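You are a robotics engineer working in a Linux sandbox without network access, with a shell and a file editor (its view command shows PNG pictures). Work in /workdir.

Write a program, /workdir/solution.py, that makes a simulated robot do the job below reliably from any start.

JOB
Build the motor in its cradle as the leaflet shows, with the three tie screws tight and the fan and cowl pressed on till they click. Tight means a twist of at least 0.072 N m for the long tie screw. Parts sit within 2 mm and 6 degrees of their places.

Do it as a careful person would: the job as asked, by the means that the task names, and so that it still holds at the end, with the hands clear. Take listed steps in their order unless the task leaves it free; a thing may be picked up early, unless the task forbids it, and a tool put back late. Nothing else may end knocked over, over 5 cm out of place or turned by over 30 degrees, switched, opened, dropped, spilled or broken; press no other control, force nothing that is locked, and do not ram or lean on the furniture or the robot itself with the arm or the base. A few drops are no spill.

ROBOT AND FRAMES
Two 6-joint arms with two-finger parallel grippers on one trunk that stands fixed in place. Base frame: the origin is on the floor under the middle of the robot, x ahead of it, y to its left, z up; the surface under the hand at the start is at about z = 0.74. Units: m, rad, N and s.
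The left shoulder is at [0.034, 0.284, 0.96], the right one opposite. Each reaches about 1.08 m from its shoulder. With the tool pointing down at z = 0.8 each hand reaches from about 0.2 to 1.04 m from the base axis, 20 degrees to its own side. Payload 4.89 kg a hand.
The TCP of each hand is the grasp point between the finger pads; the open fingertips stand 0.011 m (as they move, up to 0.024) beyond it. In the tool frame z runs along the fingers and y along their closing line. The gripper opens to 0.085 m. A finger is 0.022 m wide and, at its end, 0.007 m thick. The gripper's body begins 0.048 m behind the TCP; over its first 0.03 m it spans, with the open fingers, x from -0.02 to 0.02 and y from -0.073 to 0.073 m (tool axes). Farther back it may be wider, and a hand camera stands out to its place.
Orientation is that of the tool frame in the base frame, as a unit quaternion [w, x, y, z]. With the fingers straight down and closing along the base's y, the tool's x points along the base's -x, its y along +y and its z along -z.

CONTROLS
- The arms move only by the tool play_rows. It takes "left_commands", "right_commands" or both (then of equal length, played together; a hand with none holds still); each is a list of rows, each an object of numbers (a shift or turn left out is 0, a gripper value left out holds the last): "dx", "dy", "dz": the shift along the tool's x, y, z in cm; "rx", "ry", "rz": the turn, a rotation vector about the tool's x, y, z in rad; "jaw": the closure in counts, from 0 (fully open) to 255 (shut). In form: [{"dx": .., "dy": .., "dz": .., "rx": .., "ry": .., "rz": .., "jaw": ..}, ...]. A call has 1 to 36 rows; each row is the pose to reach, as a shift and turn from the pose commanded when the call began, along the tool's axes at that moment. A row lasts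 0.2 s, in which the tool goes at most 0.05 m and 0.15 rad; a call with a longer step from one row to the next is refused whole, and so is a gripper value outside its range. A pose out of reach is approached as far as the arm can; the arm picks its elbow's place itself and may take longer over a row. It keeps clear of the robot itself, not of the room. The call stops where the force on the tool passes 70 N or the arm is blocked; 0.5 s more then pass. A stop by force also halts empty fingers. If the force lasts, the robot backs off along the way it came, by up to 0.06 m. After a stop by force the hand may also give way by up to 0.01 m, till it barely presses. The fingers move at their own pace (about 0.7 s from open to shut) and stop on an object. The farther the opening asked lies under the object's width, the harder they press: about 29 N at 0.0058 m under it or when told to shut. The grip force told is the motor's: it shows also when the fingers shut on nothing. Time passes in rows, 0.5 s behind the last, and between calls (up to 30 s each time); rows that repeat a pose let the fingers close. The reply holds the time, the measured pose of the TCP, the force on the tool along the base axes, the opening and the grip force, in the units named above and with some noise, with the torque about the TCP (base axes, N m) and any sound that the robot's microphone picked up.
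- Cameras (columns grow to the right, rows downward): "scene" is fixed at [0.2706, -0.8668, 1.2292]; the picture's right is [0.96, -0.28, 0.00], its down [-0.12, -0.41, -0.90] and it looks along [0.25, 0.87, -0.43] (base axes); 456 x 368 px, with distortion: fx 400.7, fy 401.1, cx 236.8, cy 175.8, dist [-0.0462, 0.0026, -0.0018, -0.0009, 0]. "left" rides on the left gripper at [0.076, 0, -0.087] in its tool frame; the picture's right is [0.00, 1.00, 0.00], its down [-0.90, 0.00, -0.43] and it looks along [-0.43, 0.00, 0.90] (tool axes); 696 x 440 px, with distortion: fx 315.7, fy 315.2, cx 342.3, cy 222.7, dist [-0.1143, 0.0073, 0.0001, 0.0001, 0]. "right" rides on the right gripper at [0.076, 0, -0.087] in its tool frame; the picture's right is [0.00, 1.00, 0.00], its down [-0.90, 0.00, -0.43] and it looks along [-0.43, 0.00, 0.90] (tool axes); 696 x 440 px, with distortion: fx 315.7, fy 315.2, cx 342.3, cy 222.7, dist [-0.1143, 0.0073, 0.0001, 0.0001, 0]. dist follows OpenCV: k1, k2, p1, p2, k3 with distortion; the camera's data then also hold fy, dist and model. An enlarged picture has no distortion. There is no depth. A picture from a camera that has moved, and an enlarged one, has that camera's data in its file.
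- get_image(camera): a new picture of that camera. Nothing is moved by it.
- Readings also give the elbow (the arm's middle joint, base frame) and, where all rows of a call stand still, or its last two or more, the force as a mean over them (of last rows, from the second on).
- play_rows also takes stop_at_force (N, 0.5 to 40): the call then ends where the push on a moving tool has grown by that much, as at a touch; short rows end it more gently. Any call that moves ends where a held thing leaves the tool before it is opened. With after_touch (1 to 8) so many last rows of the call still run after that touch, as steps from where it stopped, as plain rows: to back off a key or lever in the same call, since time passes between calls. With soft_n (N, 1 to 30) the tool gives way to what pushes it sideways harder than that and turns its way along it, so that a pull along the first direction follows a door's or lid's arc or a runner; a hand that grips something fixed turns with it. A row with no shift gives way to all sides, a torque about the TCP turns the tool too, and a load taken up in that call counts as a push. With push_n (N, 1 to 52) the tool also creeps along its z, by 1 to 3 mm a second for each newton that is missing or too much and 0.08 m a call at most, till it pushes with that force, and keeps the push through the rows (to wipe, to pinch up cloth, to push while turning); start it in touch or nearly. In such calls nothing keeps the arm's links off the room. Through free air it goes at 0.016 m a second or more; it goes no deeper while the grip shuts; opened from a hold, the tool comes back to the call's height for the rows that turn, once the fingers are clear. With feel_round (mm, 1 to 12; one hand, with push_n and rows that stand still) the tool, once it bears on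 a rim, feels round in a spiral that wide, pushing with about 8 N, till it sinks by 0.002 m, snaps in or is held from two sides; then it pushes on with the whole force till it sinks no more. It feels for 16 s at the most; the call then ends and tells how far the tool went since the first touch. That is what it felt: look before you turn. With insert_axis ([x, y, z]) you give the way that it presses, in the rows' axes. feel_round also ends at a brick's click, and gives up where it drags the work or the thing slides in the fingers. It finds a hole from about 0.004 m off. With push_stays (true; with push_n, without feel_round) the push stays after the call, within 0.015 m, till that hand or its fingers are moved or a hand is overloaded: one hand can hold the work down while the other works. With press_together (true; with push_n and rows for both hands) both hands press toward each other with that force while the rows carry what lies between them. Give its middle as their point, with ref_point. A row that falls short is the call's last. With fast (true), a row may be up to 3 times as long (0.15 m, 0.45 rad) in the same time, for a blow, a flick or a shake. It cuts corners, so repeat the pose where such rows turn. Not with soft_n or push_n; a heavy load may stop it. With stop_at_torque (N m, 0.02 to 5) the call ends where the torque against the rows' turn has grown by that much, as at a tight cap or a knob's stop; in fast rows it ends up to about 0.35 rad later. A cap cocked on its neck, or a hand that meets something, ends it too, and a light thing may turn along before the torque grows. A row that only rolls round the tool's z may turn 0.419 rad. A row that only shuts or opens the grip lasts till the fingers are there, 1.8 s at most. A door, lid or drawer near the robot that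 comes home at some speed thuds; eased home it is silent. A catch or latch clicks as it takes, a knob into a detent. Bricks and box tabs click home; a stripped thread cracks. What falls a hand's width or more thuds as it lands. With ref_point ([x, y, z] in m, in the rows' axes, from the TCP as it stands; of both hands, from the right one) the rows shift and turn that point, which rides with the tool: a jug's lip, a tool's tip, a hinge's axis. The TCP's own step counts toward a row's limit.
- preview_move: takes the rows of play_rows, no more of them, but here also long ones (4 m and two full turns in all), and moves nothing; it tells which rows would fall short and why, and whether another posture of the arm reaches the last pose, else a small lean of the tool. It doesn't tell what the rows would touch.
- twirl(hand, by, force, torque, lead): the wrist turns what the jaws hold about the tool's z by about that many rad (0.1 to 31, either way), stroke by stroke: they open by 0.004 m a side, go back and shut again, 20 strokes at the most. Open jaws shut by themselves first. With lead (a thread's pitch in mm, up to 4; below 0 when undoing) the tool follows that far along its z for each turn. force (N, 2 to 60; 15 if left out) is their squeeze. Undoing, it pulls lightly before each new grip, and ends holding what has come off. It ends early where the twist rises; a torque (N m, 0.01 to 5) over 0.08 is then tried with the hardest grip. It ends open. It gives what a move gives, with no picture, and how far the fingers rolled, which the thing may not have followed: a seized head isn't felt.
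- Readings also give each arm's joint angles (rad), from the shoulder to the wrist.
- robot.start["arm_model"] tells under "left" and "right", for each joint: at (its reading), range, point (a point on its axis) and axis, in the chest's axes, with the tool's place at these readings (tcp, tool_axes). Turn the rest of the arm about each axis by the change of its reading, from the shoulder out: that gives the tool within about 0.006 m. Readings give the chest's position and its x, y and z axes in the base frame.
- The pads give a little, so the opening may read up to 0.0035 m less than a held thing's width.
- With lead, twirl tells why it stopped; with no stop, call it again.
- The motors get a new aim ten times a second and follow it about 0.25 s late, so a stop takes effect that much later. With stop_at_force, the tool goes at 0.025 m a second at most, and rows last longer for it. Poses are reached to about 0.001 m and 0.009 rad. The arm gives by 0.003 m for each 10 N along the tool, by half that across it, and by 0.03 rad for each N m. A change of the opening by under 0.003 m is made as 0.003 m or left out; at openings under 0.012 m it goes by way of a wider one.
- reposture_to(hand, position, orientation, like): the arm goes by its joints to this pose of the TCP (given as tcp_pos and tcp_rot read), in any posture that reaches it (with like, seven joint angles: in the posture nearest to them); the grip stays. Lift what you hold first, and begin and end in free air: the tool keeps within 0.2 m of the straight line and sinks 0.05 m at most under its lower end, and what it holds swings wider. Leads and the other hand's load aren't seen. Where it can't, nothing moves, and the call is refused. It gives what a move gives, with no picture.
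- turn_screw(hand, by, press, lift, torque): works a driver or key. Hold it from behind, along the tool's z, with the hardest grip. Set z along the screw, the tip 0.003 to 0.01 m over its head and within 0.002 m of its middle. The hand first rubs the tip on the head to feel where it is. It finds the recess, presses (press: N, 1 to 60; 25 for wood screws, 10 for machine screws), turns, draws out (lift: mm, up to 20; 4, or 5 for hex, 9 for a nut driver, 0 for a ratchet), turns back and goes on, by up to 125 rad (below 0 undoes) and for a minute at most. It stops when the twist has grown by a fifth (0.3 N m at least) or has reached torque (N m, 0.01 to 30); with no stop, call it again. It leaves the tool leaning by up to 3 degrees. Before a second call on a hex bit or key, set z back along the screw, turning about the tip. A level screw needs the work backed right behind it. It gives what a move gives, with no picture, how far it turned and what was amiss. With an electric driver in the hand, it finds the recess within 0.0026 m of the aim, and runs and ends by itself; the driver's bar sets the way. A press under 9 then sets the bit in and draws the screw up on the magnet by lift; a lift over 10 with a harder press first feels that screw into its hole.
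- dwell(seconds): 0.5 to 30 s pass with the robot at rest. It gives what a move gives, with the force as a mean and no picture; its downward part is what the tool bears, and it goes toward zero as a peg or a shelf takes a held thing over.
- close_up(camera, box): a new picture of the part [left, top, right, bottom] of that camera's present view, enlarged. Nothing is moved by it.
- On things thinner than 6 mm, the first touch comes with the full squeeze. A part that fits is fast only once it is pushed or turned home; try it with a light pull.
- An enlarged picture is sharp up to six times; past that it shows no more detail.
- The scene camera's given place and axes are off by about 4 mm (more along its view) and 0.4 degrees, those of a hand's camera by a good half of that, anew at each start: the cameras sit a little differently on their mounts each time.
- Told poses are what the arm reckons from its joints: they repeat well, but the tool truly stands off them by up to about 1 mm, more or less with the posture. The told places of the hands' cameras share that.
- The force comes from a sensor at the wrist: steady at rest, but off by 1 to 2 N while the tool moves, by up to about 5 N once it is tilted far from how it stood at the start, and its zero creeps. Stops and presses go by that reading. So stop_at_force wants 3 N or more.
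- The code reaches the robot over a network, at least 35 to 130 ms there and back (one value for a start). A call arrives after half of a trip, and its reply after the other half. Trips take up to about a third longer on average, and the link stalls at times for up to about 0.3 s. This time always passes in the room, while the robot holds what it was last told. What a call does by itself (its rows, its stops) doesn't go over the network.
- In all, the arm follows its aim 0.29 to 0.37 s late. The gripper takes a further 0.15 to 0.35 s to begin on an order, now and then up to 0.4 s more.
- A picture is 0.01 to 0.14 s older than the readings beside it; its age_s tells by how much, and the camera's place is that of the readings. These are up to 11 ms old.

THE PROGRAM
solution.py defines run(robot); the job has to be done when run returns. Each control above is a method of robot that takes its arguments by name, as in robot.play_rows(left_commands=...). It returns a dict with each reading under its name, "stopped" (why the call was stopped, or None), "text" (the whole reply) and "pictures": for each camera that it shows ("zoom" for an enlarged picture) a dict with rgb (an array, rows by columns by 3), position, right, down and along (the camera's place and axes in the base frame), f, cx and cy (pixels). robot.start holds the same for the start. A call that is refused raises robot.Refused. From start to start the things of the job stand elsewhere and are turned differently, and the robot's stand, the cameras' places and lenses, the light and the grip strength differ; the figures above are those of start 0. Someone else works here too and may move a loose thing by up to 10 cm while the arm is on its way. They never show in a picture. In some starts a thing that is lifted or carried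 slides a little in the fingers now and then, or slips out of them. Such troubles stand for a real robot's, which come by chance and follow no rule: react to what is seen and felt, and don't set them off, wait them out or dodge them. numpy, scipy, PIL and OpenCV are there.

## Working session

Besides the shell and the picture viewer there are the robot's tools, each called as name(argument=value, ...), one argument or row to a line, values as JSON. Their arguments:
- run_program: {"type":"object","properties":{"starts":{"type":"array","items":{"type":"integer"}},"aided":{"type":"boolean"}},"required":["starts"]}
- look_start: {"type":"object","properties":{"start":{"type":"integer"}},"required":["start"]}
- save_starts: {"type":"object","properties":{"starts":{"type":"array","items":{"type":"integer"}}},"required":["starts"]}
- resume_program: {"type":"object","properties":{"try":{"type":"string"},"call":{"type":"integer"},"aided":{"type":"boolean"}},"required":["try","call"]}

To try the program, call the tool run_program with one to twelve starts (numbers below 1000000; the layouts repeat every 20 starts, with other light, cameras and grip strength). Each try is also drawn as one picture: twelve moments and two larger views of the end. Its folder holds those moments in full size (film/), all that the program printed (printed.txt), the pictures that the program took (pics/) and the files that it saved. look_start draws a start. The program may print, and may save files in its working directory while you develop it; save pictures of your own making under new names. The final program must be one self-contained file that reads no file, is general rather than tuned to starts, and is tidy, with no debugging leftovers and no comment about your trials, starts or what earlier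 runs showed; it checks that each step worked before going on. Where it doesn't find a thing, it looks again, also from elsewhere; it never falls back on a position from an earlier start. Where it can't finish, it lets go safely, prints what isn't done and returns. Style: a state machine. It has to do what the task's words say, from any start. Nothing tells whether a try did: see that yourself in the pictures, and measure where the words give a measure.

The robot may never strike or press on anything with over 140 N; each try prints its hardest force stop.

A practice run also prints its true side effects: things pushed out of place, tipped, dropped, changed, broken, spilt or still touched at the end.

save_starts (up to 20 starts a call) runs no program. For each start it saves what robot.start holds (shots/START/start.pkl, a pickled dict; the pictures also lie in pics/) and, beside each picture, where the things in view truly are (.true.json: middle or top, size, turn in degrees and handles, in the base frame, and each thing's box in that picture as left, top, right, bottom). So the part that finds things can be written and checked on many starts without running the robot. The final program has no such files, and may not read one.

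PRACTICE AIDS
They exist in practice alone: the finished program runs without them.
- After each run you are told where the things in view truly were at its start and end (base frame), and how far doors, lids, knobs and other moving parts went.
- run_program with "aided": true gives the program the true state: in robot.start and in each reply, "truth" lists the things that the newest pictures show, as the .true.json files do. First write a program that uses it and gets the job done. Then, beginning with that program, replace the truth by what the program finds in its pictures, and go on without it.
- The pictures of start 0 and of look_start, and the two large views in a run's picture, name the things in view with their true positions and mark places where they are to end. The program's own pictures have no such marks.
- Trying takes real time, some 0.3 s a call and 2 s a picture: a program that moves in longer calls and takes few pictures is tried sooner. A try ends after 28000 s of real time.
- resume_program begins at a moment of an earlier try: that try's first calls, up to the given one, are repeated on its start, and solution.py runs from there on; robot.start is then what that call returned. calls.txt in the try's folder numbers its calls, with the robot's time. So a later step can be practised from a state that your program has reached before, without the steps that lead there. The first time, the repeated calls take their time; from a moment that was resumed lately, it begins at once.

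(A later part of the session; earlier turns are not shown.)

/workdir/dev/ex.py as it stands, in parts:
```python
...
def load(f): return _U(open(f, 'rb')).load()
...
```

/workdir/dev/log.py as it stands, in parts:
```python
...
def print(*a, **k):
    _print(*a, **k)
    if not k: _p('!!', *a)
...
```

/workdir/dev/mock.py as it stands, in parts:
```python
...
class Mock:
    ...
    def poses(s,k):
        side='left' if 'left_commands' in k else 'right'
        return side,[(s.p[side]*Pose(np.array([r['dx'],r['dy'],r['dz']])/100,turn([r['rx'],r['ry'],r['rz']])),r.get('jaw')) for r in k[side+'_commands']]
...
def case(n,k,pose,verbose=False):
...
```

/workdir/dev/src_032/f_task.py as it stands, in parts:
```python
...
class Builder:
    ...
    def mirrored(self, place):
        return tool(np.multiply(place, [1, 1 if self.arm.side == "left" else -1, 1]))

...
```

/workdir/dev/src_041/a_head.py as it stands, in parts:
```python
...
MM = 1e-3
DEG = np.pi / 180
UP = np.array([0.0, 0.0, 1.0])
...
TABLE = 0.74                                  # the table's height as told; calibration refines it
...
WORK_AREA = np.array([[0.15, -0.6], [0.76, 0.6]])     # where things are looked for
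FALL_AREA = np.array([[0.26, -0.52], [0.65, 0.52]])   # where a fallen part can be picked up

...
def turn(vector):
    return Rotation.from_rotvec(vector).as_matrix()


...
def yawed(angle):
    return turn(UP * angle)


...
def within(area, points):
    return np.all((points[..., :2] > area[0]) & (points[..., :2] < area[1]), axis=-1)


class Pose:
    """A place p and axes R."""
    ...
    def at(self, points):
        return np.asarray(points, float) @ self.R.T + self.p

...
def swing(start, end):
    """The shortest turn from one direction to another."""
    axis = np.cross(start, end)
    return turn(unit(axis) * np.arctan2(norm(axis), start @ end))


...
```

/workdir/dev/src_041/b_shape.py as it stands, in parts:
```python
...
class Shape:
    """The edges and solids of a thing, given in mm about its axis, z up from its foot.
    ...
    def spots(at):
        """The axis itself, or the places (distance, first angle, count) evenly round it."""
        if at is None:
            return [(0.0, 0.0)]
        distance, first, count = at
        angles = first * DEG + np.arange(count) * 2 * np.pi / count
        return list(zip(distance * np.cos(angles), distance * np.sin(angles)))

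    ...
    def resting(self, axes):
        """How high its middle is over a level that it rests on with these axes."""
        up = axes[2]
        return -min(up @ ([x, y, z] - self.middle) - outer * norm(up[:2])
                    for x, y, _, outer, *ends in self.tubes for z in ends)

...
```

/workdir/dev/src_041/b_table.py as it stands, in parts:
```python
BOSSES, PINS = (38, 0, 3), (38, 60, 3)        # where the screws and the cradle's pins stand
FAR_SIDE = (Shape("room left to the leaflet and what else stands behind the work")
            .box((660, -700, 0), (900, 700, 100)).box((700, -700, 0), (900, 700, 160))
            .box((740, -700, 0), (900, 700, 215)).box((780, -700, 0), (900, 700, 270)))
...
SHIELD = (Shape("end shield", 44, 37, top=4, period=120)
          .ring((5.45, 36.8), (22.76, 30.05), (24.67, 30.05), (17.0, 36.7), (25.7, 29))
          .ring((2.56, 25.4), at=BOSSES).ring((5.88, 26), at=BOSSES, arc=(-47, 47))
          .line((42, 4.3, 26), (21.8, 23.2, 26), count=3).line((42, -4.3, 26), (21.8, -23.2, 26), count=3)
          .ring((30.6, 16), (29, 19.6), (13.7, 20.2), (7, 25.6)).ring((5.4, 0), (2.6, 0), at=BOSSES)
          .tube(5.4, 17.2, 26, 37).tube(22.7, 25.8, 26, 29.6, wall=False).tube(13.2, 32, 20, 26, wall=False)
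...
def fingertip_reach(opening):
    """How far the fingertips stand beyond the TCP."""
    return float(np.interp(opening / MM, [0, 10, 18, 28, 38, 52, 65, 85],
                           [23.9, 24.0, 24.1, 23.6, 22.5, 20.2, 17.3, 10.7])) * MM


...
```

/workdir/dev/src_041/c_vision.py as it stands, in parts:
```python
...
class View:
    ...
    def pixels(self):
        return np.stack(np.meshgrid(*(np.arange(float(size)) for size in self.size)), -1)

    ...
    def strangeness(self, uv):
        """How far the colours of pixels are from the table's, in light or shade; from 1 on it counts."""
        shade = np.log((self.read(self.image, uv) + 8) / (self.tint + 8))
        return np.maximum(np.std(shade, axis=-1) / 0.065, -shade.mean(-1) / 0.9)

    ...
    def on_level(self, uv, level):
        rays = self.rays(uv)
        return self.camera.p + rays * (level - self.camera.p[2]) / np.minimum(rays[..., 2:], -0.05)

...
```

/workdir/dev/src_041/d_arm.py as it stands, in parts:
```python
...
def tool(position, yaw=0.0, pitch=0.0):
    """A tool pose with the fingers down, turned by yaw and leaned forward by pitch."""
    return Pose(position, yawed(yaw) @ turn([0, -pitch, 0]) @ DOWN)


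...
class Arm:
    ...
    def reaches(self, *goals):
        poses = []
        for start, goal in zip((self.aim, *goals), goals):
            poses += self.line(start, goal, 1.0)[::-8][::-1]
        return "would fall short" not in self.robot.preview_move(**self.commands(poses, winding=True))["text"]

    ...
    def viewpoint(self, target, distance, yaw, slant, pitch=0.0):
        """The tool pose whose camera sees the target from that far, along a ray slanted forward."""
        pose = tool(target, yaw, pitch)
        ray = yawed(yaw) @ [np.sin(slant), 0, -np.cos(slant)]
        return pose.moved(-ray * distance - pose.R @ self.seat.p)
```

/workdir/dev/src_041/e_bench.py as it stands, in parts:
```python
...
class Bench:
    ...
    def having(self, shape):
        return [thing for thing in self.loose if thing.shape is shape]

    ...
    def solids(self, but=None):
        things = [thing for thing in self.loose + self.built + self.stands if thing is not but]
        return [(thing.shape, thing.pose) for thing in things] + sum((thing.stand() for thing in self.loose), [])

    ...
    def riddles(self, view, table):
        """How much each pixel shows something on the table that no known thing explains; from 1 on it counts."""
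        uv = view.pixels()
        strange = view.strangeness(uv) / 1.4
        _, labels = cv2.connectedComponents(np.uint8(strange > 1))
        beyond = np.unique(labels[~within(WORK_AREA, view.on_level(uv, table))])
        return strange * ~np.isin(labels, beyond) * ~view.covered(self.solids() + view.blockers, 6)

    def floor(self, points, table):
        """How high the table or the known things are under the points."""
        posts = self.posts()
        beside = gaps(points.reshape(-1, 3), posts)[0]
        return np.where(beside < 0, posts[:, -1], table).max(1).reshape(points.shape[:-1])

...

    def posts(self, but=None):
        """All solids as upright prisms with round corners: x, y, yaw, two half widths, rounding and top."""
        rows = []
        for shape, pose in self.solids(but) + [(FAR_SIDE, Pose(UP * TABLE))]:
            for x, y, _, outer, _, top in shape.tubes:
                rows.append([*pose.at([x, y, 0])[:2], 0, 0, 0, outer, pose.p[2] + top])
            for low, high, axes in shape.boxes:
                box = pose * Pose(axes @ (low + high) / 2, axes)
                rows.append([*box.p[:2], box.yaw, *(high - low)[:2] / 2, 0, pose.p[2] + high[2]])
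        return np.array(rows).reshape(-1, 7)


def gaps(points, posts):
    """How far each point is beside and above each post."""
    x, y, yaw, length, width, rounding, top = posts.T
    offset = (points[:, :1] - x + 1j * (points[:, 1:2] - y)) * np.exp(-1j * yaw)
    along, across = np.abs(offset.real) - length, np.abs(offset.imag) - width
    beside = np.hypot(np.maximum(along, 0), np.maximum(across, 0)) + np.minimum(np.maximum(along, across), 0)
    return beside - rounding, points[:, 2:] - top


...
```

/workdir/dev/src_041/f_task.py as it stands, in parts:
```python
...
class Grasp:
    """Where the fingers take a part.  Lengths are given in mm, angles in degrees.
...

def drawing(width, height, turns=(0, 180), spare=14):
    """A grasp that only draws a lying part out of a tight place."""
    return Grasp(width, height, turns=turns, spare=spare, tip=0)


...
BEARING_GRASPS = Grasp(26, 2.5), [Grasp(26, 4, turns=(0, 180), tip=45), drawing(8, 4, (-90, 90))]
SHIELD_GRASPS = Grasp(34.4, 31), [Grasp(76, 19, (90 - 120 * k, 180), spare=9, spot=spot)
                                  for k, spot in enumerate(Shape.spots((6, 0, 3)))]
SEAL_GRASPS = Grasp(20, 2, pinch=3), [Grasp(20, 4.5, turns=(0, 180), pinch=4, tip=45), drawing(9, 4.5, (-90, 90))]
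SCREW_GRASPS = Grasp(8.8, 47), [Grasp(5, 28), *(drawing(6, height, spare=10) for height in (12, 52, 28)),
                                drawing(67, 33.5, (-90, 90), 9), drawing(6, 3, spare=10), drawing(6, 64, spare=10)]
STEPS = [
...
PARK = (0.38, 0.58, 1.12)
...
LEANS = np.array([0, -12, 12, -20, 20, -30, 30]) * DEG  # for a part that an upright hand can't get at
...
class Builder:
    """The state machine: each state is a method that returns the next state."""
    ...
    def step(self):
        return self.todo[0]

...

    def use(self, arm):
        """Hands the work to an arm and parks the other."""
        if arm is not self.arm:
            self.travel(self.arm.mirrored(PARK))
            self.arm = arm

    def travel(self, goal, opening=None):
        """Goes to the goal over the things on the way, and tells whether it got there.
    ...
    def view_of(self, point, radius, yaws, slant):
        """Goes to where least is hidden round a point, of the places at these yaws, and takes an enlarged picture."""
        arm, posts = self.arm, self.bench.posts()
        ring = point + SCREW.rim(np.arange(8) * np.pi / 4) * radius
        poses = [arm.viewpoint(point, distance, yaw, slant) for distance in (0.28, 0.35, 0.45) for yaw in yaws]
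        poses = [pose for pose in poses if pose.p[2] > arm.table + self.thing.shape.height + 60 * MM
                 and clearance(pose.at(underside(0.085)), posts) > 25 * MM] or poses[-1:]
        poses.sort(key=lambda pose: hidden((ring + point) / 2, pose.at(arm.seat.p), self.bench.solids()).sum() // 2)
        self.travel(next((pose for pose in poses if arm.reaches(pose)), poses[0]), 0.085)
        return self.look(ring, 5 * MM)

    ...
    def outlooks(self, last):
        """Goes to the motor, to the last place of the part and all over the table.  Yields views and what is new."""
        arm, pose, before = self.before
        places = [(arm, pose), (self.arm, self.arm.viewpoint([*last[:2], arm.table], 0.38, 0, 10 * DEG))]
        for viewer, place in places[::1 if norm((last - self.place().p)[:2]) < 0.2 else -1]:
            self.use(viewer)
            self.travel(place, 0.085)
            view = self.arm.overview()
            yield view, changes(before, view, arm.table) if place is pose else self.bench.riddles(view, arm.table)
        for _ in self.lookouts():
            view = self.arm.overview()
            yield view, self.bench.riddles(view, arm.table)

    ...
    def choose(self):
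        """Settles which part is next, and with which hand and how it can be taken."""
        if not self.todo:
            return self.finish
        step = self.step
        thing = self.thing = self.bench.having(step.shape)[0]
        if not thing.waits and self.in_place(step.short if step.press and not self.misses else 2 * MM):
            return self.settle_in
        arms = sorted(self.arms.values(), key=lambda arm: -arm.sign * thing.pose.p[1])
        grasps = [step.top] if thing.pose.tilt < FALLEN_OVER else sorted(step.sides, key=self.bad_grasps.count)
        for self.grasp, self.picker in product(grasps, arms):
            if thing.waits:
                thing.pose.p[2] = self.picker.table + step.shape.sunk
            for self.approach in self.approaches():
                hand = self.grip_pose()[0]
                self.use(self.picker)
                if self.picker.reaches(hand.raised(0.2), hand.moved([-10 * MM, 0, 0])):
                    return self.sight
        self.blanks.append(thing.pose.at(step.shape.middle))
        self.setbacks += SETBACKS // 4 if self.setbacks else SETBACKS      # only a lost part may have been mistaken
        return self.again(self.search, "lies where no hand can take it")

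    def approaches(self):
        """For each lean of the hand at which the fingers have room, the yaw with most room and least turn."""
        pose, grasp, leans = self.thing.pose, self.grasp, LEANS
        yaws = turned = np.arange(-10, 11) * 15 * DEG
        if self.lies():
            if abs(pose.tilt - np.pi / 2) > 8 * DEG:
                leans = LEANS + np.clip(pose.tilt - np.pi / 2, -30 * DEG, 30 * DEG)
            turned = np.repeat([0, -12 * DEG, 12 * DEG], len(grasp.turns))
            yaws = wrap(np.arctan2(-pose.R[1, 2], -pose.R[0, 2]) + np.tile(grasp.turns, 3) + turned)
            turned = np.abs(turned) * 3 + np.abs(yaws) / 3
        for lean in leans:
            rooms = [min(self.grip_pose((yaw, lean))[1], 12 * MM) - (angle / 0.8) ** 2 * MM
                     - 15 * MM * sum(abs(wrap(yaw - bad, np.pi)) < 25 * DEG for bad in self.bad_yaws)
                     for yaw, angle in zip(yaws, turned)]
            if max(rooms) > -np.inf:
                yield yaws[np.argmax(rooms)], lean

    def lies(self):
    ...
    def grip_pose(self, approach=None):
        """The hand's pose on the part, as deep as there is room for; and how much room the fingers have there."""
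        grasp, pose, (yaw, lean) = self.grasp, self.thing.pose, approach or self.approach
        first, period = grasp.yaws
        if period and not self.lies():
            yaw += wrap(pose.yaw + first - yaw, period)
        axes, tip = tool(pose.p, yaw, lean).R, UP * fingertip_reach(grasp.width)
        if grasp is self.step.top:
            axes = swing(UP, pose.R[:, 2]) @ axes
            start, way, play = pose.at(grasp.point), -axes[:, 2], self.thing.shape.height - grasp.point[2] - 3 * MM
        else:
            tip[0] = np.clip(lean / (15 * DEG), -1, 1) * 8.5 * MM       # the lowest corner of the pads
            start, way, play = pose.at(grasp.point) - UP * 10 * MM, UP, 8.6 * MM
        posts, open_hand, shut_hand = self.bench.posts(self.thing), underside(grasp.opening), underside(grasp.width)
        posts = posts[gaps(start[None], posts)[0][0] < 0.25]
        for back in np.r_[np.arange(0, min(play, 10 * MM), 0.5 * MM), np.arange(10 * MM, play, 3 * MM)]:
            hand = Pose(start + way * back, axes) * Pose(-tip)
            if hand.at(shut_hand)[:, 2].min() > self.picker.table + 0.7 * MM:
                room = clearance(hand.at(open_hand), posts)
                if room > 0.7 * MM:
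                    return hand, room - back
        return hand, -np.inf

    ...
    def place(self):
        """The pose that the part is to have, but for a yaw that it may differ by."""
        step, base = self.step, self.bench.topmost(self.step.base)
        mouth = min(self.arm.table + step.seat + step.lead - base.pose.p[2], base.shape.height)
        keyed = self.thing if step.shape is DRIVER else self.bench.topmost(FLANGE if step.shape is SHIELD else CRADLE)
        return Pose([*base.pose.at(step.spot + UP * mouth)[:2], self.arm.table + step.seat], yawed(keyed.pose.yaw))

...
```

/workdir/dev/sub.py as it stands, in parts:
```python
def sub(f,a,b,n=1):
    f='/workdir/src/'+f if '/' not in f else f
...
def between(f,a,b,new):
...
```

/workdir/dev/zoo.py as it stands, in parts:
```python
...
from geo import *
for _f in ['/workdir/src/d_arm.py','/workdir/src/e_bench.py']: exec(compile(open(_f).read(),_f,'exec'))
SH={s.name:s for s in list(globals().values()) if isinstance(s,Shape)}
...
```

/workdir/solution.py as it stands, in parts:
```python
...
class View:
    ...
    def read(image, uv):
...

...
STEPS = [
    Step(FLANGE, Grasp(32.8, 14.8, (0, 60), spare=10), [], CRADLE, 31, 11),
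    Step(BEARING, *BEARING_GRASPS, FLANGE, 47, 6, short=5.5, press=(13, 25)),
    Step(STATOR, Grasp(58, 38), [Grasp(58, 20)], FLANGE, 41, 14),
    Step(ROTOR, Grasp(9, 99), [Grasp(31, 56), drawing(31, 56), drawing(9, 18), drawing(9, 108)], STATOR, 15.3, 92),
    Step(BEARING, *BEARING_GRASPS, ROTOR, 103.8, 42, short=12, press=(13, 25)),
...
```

View /workdir/v/a.png

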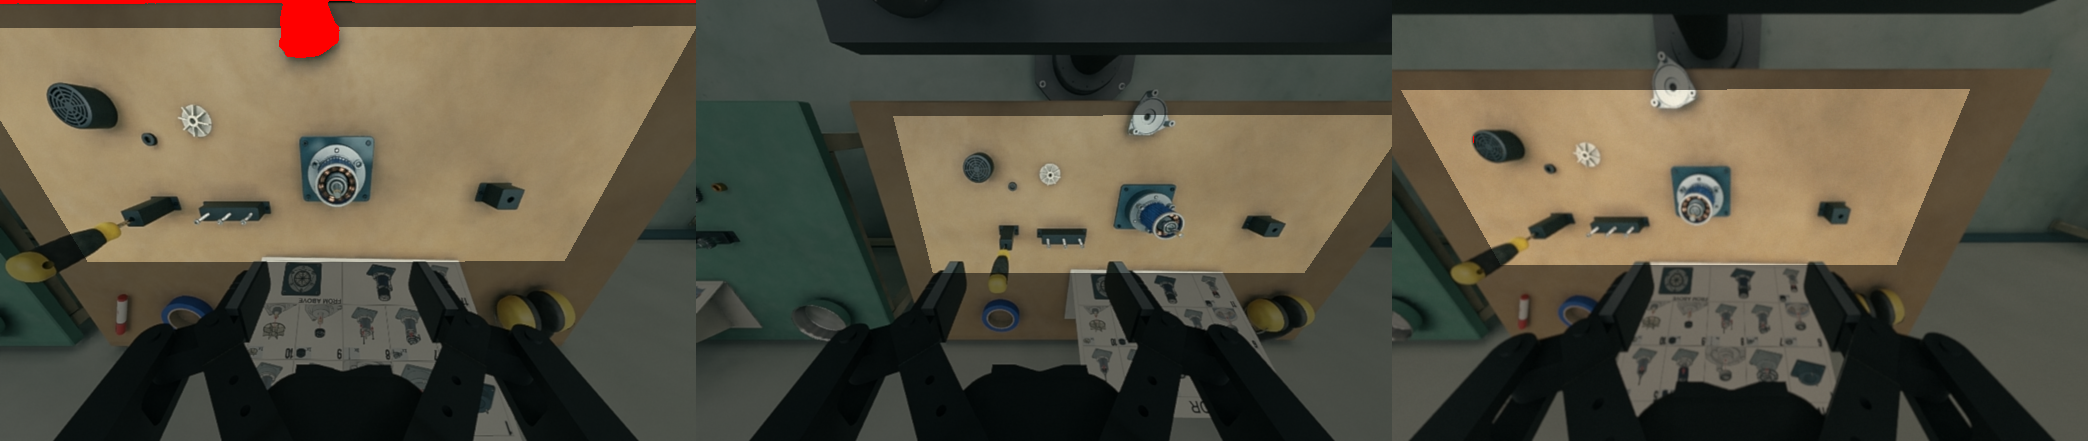

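```bash
cd /workdir; cat dev/sub.py; cat > dev/p42.py <<'EOF'
from sub import *
T='/workdir/src/f_task.py'
sub('/workdir/src/a_head.py','FALL_AREA = np.array([[0.26, -0.52]','FALL_AREA = np.array([[0.25, -0.52]')
sub('/workdir/src/e_bench.py','''        uv = view.pixels()
        strange = view.strangeness(uv) / 1.4
        _, labels = cv2.connectedComponents(np.uint8(strange > 1))
        beyond = np.unique(labels[~within(WORK_AREA, view.on_level(uv, table))])
''','''        uv = view.pixels()
        ground = view.on_level(uv, table)
        strange = view.strangeness(uv) / 1.4 * (ground[..., 0] > FALL_AREA[0, 0])
        _, labels = cv2.connectedComponents(np.uint8(strange > 1))
        beyond = np.unique(labels[~within(WORK_AREA, ground)])
''')
sub(T,'''def drawing(width, height, turns=(0, 180), spare=14):
    """A grasp that only draws a lying part out of a tight place."""
    return Grasp(width, height, turns=turns, spare=spare, tip=0)
''','''def drawing(width, height, turns=(0, 180), **options):
    """A grasp that only draws a fallen part out of a tight place."""
    return Grasp(width, height, turns=turns, tip=0, **options)
''')
sub(T,'''SHIELD_GRASPS = Grasp(34.4, 31), [Grasp(76, 19, (90 - 120 * k, 180), spare=9, spot=spot)
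                                  for k, spot in enumerate(Shape.spots((6, 0, 3)))]
''','''SHIELD_GRASPS = Grasp(34.4, 31), [*(Grasp(76, 19, (90 - 120 * k, 180), spare=9, spot=spot)
                                    for k, spot in enumerate(Shape.spots((6, 0, 3)))),
                                  *(drawing(12, -2, spot=spot) for spot in Shape.spots(BOSSES))]
''')
sub(T,'drawing(67, 33.5, (-90, 90), 9), drawing(6, 3, spare=10), drawing(6, 64, spare=10)]','drawing(67, 33.5, (-90, 90), spare=9), drawing(6, 3, spare=10),\n                                drawing(6, 64, spare=10)]')
sub(T,'''    def use(self, arm):''','''    def nearest_first(self, point):
        return sorted(self.arms.values(), key=lambda arm: -arm.sign * point[1])

    def use(self, arm):''')
sub(T,'''        self.travel(next((pose for pose in poses if arm.reaches(pose)), poses[0]), 0.085)''',
'''        self.travel(next((pose for pose in poses if arm.reaches(pose, arm.mirrored(PARK))), poses[0]), 0.085)''')
sub(T,'''        arm, pose, before = self.before
        places = [(arm, pose), (self.arm, self.arm.viewpoint([*last[:2], arm.table], 0.38, 0, 10 * DEG))]
''','''        (arm, pose, before), near = self.before, self.nearest_first(last)[0]
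        places = [(arm, pose), (near, near.viewpoint([*last[:2], arm.table], 0.38, 0, 10 * DEG))]
''')
sub(T,'''        arms = sorted(self.arms.values(), key=lambda arm: -arm.sign * thing.pose.p[1])
''','')
sub(T,'product(grasps, arms):','product(grasps, self.nearest_first(thing.pose.p)):')
sub(T,'''        """For each lean of the hand at which the fingers have room, the yaw with most room and least turn."""
        pose, grasp, leans = self.thing.pose, self.grasp, LEANS
''','''        """The yaws and leans at which the fingers have room; first, for each lean, that with most room and least turn."""
        pose, grasp, leans, others = self.thing.pose, self.grasp, LEANS, []
''')
sub(T,'''            if max(rooms) > -np.inf:
                yield yaws[np.argmax(rooms)], lean
''','''            ranked = [(yaws[k], lean) for k in np.argsort(np.negative(rooms), kind="stable") if rooms[k] > -np.inf]
            yield from ranked[:1]
            others += ranked[1:]
        yield from others
''')
sub(T,'''        axes, tip = tool(pose.p, yaw, lean).R, UP * fingertip_reach(grasp.width)
        if grasp is self.step.top:
            axes = swing(UP, pose.R[:, 2]) @ axes
            start, way, play = pose.at(grasp.point), -axes[:, 2], self.thing.shape.height - grasp.point[2] - 3 * MM
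        else:
            tip[0] = np.clip(lean / (15 * DEG), -1, 1) * 8.5 * MM       # the lowest corner of the pads
            start, way, play = pose.at(grasp.point) - UP * 10 * MM, UP, 8.6 * MM
''','''        if grasp is self.step.top:
            axes, corner = swing(UP, pose.R[:, 2]) @ tool(pose.p, yaw, lean).R, 0 if period else 5 * MM
            start, way, play = pose.at(grasp.point), -axes[:, 2], self.thing.shape.height - grasp.point[2] - 3 * MM
        else:
            axes, corner = tool(pose.p, yaw, lean).R, 8.5 * MM
            start, way, play = pose.at(grasp.point) - UP * 10 * MM, UP, 8.6 * MM
        tip = np.array([corner * np.clip(lean / (15 * DEG), -1, 1), 0, fingertip_reach(grasp.width)])  # toward the
''')
EOF
cd dev; python3 p42.py; cd ..; grep -n "toward the" -B8 -A12 src/f_task.py
```

```text
def sub(f,a,b,n=1):
    f='/workdir/src/'+f if '/' not in f else f
    s=open(f).read(); assert s.count(a)==n,(f,a,s.count(a)); open(f,'w').write(s.replace(a,b))
def between(f,a,b,new):
    f='/workdir/src/'+f if '/' not in f else f
    s=open(f).read(); i=s.index(a); j=s.index(b,i); open(f,'w').write(s[:i]+new+s[j:])
421-        if period and not self.lies():
422-            yaw += wrap(pose.yaw + first - yaw, period)
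423-        if grasp is self.step.top:
424-            axes, corner = swing(UP, pose.R[:, 2]) @ tool(pose.p, yaw, lean).R, 0 if period else 5 * MM
425-            start, way, play = pose.at(grasp.point), -axes[:, 2], self.thing.shape.height - grasp.point[2] - 3 * MM
426-        else:
427-            axes, corner = tool(pose.p, yaw, lean).R, 8.5 * MM
428-            start, way, play = pose.at(grasp.point) - UP * 10 * MM, UP, 8.6 * MM
429:        tip = np.array([corner * np.clip(lean / (15 * DEG), -1, 1), 0, fingertip_reach(grasp.width)])  # toward the
430-        posts, open_hand, shut_hand = self.bench.posts(self.thing), underside(grasp.opening), underside(grasp.width)
431-        posts = posts[gaps(start[None], posts)[0][0] < 0.25]
432-        for back in np.r_[np.arange(0, min(play, 10 * MM), 0.5 * MM), np.arange(10 * MM, play, 3 * MM)]:
433-            hand = Pose(start + way * back, axes) * Pose(-tip)
434-            if hand.at(shut_hand)[:, 2].min() > self.picker.table + 0.7 * MM:
435-                room = clearance(hand.at(open_hand), posts)
436-                if room > 0.7 * MM:
437-                    return hand, room - back
438-        return hand, -np.inf
439-
440-    def sight(self):
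441-        """Measures what the part is to go on, with the hand that will bring it and at the yaw that it will have."""
```

```bash
cd /workdir; cat > dev/p42b.py <<'EOF'
from sub import *
T='/workdir/src/f_task.py'
sub(T,'''        tip = np.array([corner * np.clip(lean / (15 * DEG), -1, 1), 0, fingertip_reach(grasp.width)])  # toward the
''','''        corner *= np.clip(lean / (15 * DEG), -1, 1)                     # leaning pads grip by their lowest corner
        tip = np.array([corner, 0, fingertip_reach(grasp.width)])
''')
sub(T,'"""The yaws and leans at which the fingers have room; first, for each lean, that with most room and least turn."""','"""Yaws and leans at which the fingers have room; first for each lean that with most room and least turn."""')
EOF
cd dev; python3 p42b.py; cd ..; awk 'length>120' src/*.py; (time OMP_NUM_THREADS=1 python3 dev/mock.py nominal) 2>&1 | tail -30; OMP_NUM_THREADS=1 python3 dev/mock.py 16 5 2>&1 | cut -c1-220
```

```text
(1, 4, None) earing  ok grip:lT y0 l-12 set_down grip:lT y0 l0 | c1.9 set_down j0.12 grip 198 
(1, 12, None) cowl  ok grip:rT y0 l0 | c19.0 carry j0.06 grip 139 
(2, 4, None) earing  ok grip:lT y0 l-12 set_down grip:lT y0 l0 | c1.9 set_down j0.16 grip 193 
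(3, 1, None) earing  ok grip:lT y0 l0 | c19.0 carry-part j0.08 grip 104 
(3, 4, None) earing  ok grip:lT y0 l-12 set_down grip:lT y0 l0 | c1.9 set_down j0.09 grip 203 
(4, 1, None) earing  ok grip:lT y0 l-12 set_down grip:lT y0 l0 | c1.9 set_down j0.1 grip 170 
(5, 12, None) cowl  ok grip:rT y0 l-12 set_down grip:rT y0 l0 | c13.2 set_down j0.13 grip 216 
(6, 1, None) earing  ok grip:lT y0 l0 | c19.0 carry-part j0.03 grip 103 
(8, 12, None) cowl  ok grip:rT y0 l-12 set_down grip:rT y0 l0 | c13.2 set_down j0.13 grip 217 
(9, 1, None) earing  ok grip:lT y0 l0 | c19.0 carry-part j0.03 grip 105 
(13, 4, None) earing  ok grip:lT y0 l-12 set_down grip:lT y0 l0 | c1.9 set_down j0.11 grip 199 
(13, 12, None) cowl  ok grip:rT y0 l0 | c19.0 carry j0.07 grip 141 
(14, 4, None) earing  ok grip:lT y0 l0 | c19.0 carry-part j0.04 grip 130 
(14, 11, None) fan  ok grip:rT y114 l-12 set_down grip:rT y-20 l0 | c2.0 set_down j0.3 grip 199 
(15, 1, None) earing  ok grip:lT y0 l0 | c19.0 carry-part j0.04 grip 105 
(16, 1, None) earing  ok grip:lT y0 l-12 set_down grip:lT y0 l0 | c1.9 set_down j0.12 grip 169 
(17, 1, None) earing  ok grip:lT y0 l-12 set_down grip:lT y0 l0 | c1.9 set_down j0.1 grip 170 
(17, 12, None) cowl  ok grip:rT y0 l0 | c19.2 carry j0.09 grip 140 

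real	2m8.369s
user	4m10.952s
sys	0m2.874s
(0, 5, 5) shield (362 16) t180 ok grip:l0 y20 l0 present grip:rT y-21 l0 | c18.6 carry-part j0.54 locate 291 hands 23.0
(1, 5, 25) shield (476 127) t180 ok grip:l0 y-89 l0 present grip:rT y-22 l0 | c18.8 carry-part j0.53 offer 302 hands 22.1
(2, 5, 45) shield (469 -146) t180 ok grip:r1 y-19 l0 present grip:lT y21 l0 | c16.7 present j0.55 offer 289 hands 22.1
(3, 5, 65) shield (329 151) t179 ok grip:l0 y88 l0 present grip:rT y-21 l0 | c18.8 carry-part j0.35 grip 287 hands 22.1
(4, 5, 85) shield (336 53) t180 ok grip:l0 y79 l0 present grip:rT y-22 l0 | c18.8 carry-part j0.47 locate 293 hands 22.1
(5, 5, 105) shield (558 96) t180 ok grip:l0 y86 l0 present grip:rT y-21 l0 | c18.6 carry-part j0.54 offer 295 hands 23.0
(6, 5, 125) shield (331 -77) t180 ok grip:r0 y-47 l0 present grip:lT y21 l0 | c19.0 carry-part j0.46 locate 289 hands 22.1
(7, 5, 145) shield (432 189) t180 ok grip:l0 y-24 l0 present grip:rT y-22 l0 | c18.6 carry-part j0.51 locate 291 hands 23.0
(8, 5, 165) shield (479 -164) t180 ok grip:r1 y-2 l0 present grip:lT y21 l0 | c18.4 locate j0.54 offer 288 hands 22.1
(9, 5, 185) shield (385 107) t180 ok grip:l0 y-76 l0 present grip:rT y-22 l0 | c18.6 carry-part j0.49 locate 301 hands 23.0
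(10, 5, 205) shield (567 -59) t180 ok grip:r0 y78 l0 present grip:lT y22 l0 | c10.0 locate j0.53 offer 306 hands 23.0
(11, 5, 225) shield (539 23) t180 ok grip:l2 y-174 l0 present grip:rT y-22 l0 | c18.8 carry-part j0.49 locate 320 hands 22.2
(12, 5, 245) shield (519 99) t180 ok grip:l1 y-142 l0 present grip:rT y-22 l0 | c18.8 carry-part j0.53 offer 308 hands 22.1
(13, 5, 265) shield (567 53) t180 ok grip:l0 y-24 l0 present grip:rT y-21 l0 | c18.8 carry-part j0.54 offer 297 hands 22.1
(14, 5, 285) shield (457 193) t179 ok grip:l0 y56 l0 present grip:rT y-22 l0 | c18.6 carry-part j0.54 offer 285 hands 23.0
(15, 5, 305) shield (330 69) t180 ok grip:l0 y-21 l0 present grip:rT y-21 l0 | c18.6 carry-part j0.46 locate 293 hands 23.0
```

```bash
cd /workdir/dev; cat > t43.py <<'EOF'
from ex import *
b=Builder.__new__(Builder); b.__dict__=load('/workdir/runs/041_start7/s184_choose.pkl')
b.thing=b.bench.having(SHIELD)[0]; b.picker=b.arms['right']
for k,b.grasp in enumerate(b.step.sides):
    A=list(b.approaches()); print(k,len(A),[(round(y/DEG),round(l/DEG),round(b.grip_pose((y,l))[1]*1000,1)) for y,l in A[:3]])
    if A: print(b.grip_pose(A[0])[0].at([0,0,fingertip_reach(.012)])-[0,0,.74])
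EOF
OMP_NUM_THREADS=1 python3 t43.py
```

```text
0 0 []
1 0 []
2 0 []
3 137 [(0, 0, np.float64(33.1)), (0, -12, np.float64(18.5)), (0, 12, np.float64(44.4))]
[ 0.434 -0.163  0.031]
4 107 [(0, 0, np.float64(10.0)), (0, -12, np.float64(9.3)), (0, 12, np.float64(3.8))]
[ 0.49  -0.128  0.031]
5 111 [(0, 0, np.float64(8.2)), (0, -12, np.float64(7.5)), (0, 12, np.float64(1.8))]
[ 0.492 -0.194  0.031]
```

```bash
cd /workdir; python3 - <<'EOF'
import json,glob,collections,numpy as np
D=collections.defaultdict(list)
for d in sorted(glob.glob('shots/*')):
    seen={}
    for f in glob.glob(d+'/pics/*.true.json'):
        t=json.load(open(f)); t=t['things'] if isinstance(t,dict) else t
        for x in t: seen[(x['name'],tuple(x['centre']))]=x
    for x in seen.values(): D[x['name']].append(x['centre']+list(x['size']))
for k,v in D.items():
    v=np.array(v); print(k,len(v),'x %.3f..%.3f y %.3f..%.3f'%(v[:,0].min(),v[:,0].max(),v[:,1].min(),v[:,1].max()),v[0,3:], 'n(x>.55)',(v[:,0]>.55).sum())
EOF
```

```text
round motor flange 27 x 0.306..0.448 y 0.097..0.219 [0.092 0.092 0.024] n(x>.55) 0
small sealed bearing 54 x 0.273..0.481 y 0.242..0.429 [0.026 0.026 0.008] n(x>.55) 0
finned motor stator 27 x 0.482..0.623 y 0.064..0.208 [0.058 0.058 0.066] n(x>.55) 16
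motor rotor 27 x 0.495..0.495 y 0.315..0.315 [0.031 0.031 0.13 ] n(x>.55) 0
motor end shield 27 x 0.310..0.452 y -0.161..-0.016 [0.079 0.077 0.037] n(x>.55) 0
rubber shaft seal 27 x 0.283..0.427 y -0.287..-0.108 [0.02  0.02  0.009] n(x>.55) 0
long tie screw 81 x 0.525..0.525 y -0.203..-0.127 [0.009 0.009 0.067] n(x>.55) 0
cooling fan 27 x 0.342..0.456 y -0.289..-0.118 [0.046 0.046 0.013] n(x>.55) 0
fan cowl 27 x 0.284..0.456 y -0.385..-0.302 [0.058 0.058 0.04 ] n(x>.55) 0
cross screwdriver 27 x 0.518..0.518 y -0.295..-0.295 [0.204 0.034 0.031] n(x>.55) 0
masking tape 25 x 0.805..0.805 y -0.335..-0.335 [0.112 0.112 0.025] n(x>.55) 25
marker pen 14 x 0.805..0.805 y -0.505..-0.505 [0.135 0.02  0.018] n(x>.55) 14
leaflet 27 x 0.735..0.814 y -0.046..0.149 [0.42  0.193 0.265] n(x>.55) 27
ear defenders 12 x 0.805..0.805 y 0.475..0.475 [0.126 0.191 0.082] n(x>.55) 12
```

```bash
cd /workdir; cat > dev/p42c.py <<'EOF'
from sub import *
B='/workdir/src/e_bench.py'
sub('/workdir/src/a_head.py','[0.65, 0.52]])','[0.70, 0.52]])')
sub(B,'''        posts = self.posts()
        beside = gaps''','''        posts = prisms(self.solids())
        beside = gaps''')
between(B,'    def posts(self, but=None):','def gaps(','''    def posts(self, but=None):
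        """What the hand has to keep clear of.  A part that is far out shows that there is room up to it."""
        farther = max(but.pose.at(but.shape.middle)[0] - 0.6, 0) if but else 0
        return prisms(self.solids(but) + [(FAR_SIDE, Pose([farther, 0, TABLE]))])


def prisms(solids):
    """The solids as upright posts with round corners: x, y, yaw, two half widths, rounding and top."""
    rows = []
    for shape, pose in solids:
        for x, y, _, outer, _, top in shape.tubes:
            rows.append([*pose.at([x, y, 0])[:2], 0, 0, 0, outer, pose.p[2] + top])
        for low, high, axes in shape.boxes:
            box = pose * Pose(axes @ (low + high) / 2, axes)
            rows.append([*box.p[:2], box.yaw, *(high - low)[:2] / 2, 0, pose.p[2] + high[2]])
    return np.array(rows).reshape(-1, 7)


''')
EOF
cd dev; python3 p42c.py; cd ..; tail -50 src/e_bench.py | head -40; cat > dev/t44.py <<'EOF'
from mock import *
import builtins; P=builtins.print
for k,xy,tilt,yaw in [(2,(.66,.1),0,0),(2,(.69,.15),0,0),(3,(.686,.157),90,97),(1,(.69,.2),0,0),(2,(.68,.1),90,90),(2,(.67,.1),90,0),(6,(.68,-.1),90,80),(1,(.262,.4),0,0),(12,(.28,-.4),0,0),(10,(.262,-.34),0,0)]:
    def f(b):
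        sh=b.step.shape; R=yawed(yaw*DEG)@turn([0,tilt*DEG,0]); c=np.array([*xy,.74+sh.resting(R)]); return Pose(c-R@sh.middle,R)
    r=case(8,k,f); P(k,xy,r['end'],' '.join(r['log'])[:200],r['worst'],r['lim'])
EOF
cd dev; OMP_NUM_THREADS=1 python3 t44.py
```

```text
    def riddles(self, view, table):
        """How much each pixel shows something on the table that no known thing explains; from 1 on it counts."""
        uv = view.pixels()
        ground = view.on_level(uv, table)
        strange = view.strangeness(uv) / 1.4 * (ground[..., 0] > FALL_AREA[0, 0])
        _, labels = cv2.connectedComponents(np.uint8(strange > 1))
        beyond = np.unique(labels[~within(WORK_AREA, ground)])
        return strange * ~np.isin(labels, beyond) * ~view.covered(self.solids() + view.blockers, 6)

    def floor(self, points, table):
        """How high the table or the known things are under the points."""
        posts = prisms(self.solids())
        beside = gaps(points.reshape(-1, 3), posts)[0]
        return np.where(beside < 0, posts[:, -1], table).max(1).reshape(points.shape[:-1])

    def landing(self, view, pixel, table):
        """Where the ray through a pixel first meets a known thing or the table."""
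        points = np.array([view.on_level(pixel, level) for level in table + np.arange(160, -1, -2) * MM])
        return points[np.argmax(points[:, 2] < self.floor(points, table) + 1 * MM)]

    def posts(self, but=None):
        """What the hand has to keep clear of.  A part that is far out shows that there is room up to it."""
        farther = max(but.pose.at(but.shape.middle)[0] - 0.6, 0) if but else 0
        return prisms(self.solids(but) + [(FAR_SIDE, Pose([farther, 0, TABLE]))])


def prisms(solids):
    """The solids as upright posts with round corners: x, y, yaw, two half widths, rounding and top."""
    rows = []
    for shape, pose in solids:
        for x, y, _, outer, _, top in shape.tubes:
            rows.append([*pose.at([x, y, 0])[:2], 0, 0, 0, outer, pose.p[2] + top])
        for low, high, axes in shape.boxes:
            box = pose * Pose(axes @ (low + high) / 2, axes)
            rows.append([*box.p[:2], box.yaw, *(high - low)[:2] / 2, 0, pose.p[2] + high[2]])
    return np.array(rows).reshape(-1, 7)


def gaps(points, posts):
2 (0.66, 0.1) ok grip:lT y0 l0 (0.02617165017673751, 'carry-part') (np.float64(0.77), 'sight')
2 (0.69, 0.15) ok grip:lT y0 l0 (0.02308986854619613, 'carry-part') (np.float64(0.77), 'sight')
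3 (0.686, 0.157) TROUBLE the rotor lies where no hand can take it  (0.32725655, 'give_up') (np.float64(0.93), 'give_up')
1 (0.69, 0.2) ok grip:lT y0 l0 (0.018999999999999906, 'carry-part') (np.float64(0.77), 'sight')
2 (0.68, 0.1) TROUBLE the stator lies where no hand can take it  (0.23595655000000004, 'give_up') (np.float64(0.93), 'give_up')
2 (0.67, 0.1) ok grip:l0 y-180 l0 present grip:rT y-21 l0 (0.012999946928556327, 'locate') (np.float64(0.21), 'present')
6 (0.68, -0.1) ok grip:r4 y1 l0 set_down !the tie screw had to be laid down; trying again search grip:l0 y-44 l0 present grip:rT y-21 l0 (np.float64(-0.0031578999999998247), 'set_down') (np.float64(0.6), 'present')
1 (0.262, 0.4) ok grip:lT y0 l-12 set_down grip:lT y0 l0 (np.float64(0.0018867371345469008), 'set_down') (np.float64(0.04), 'grip')
12 (0.28, -0.4) ok grip:rT y0 l-12 set_down grip:rT y0 l0 (np.float64(0.013184678354154822), 'set_down') (np.float64(0.09), 'grip')
10 (0.262, -0.34) TROUBLE the seal lies where no hand can take it  (0.26925655000000004, 'give_up') (np.float64(0.93), 'give_up')
```

```bash
cd /workdir; sed -i 's/but.shape.middle)\[0\] - 0.6, 0)/but.shape.middle)[0] - 0.58, 0)/' src/e_bench.py; cat > dev/cfg.py <<'EOF'
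PLAN = {9: {3: ('c', .05), 5: ('c', .1)},
        2: {2: ('c', .15), 3: ('c', .12), 4: ('c', .4)},
        4: {1: ('c', .3), 3: ('c', .2), 5: ('c', .25)},
        5: {0: ('c', .25), 3: ('c', .3), 4: ('c', .15)},
        8: {2: ('c', .4), 3: ('c', .5)},
        13: {2: ('c', .25), 3: ('c', .4), 5: ('c', .4)},
        15: {0: ('c', .45), 3: ('c', .0), 4: ('c', .6)},
        17: {1: ('c', .5), 3: ('c', .7), 5: ('c', .3)}}
LIMIT = {None: 1500}
NO_TIGHTEN = []
KEEP_DRIVER = []
_STOP = STOP
def STOP(b, name): return _STOP(b, name) or bool(b.todo) and STEPS.index(b.step) > 5
EOF
cp -r src dev/src_043; dev/build.sh dev/key_table.py dev/log.py dev/inject.py dev/cfg.py; python3 -c "import ast;ast.parse(open('solution.py').read())"
```

```text
(no output)
```

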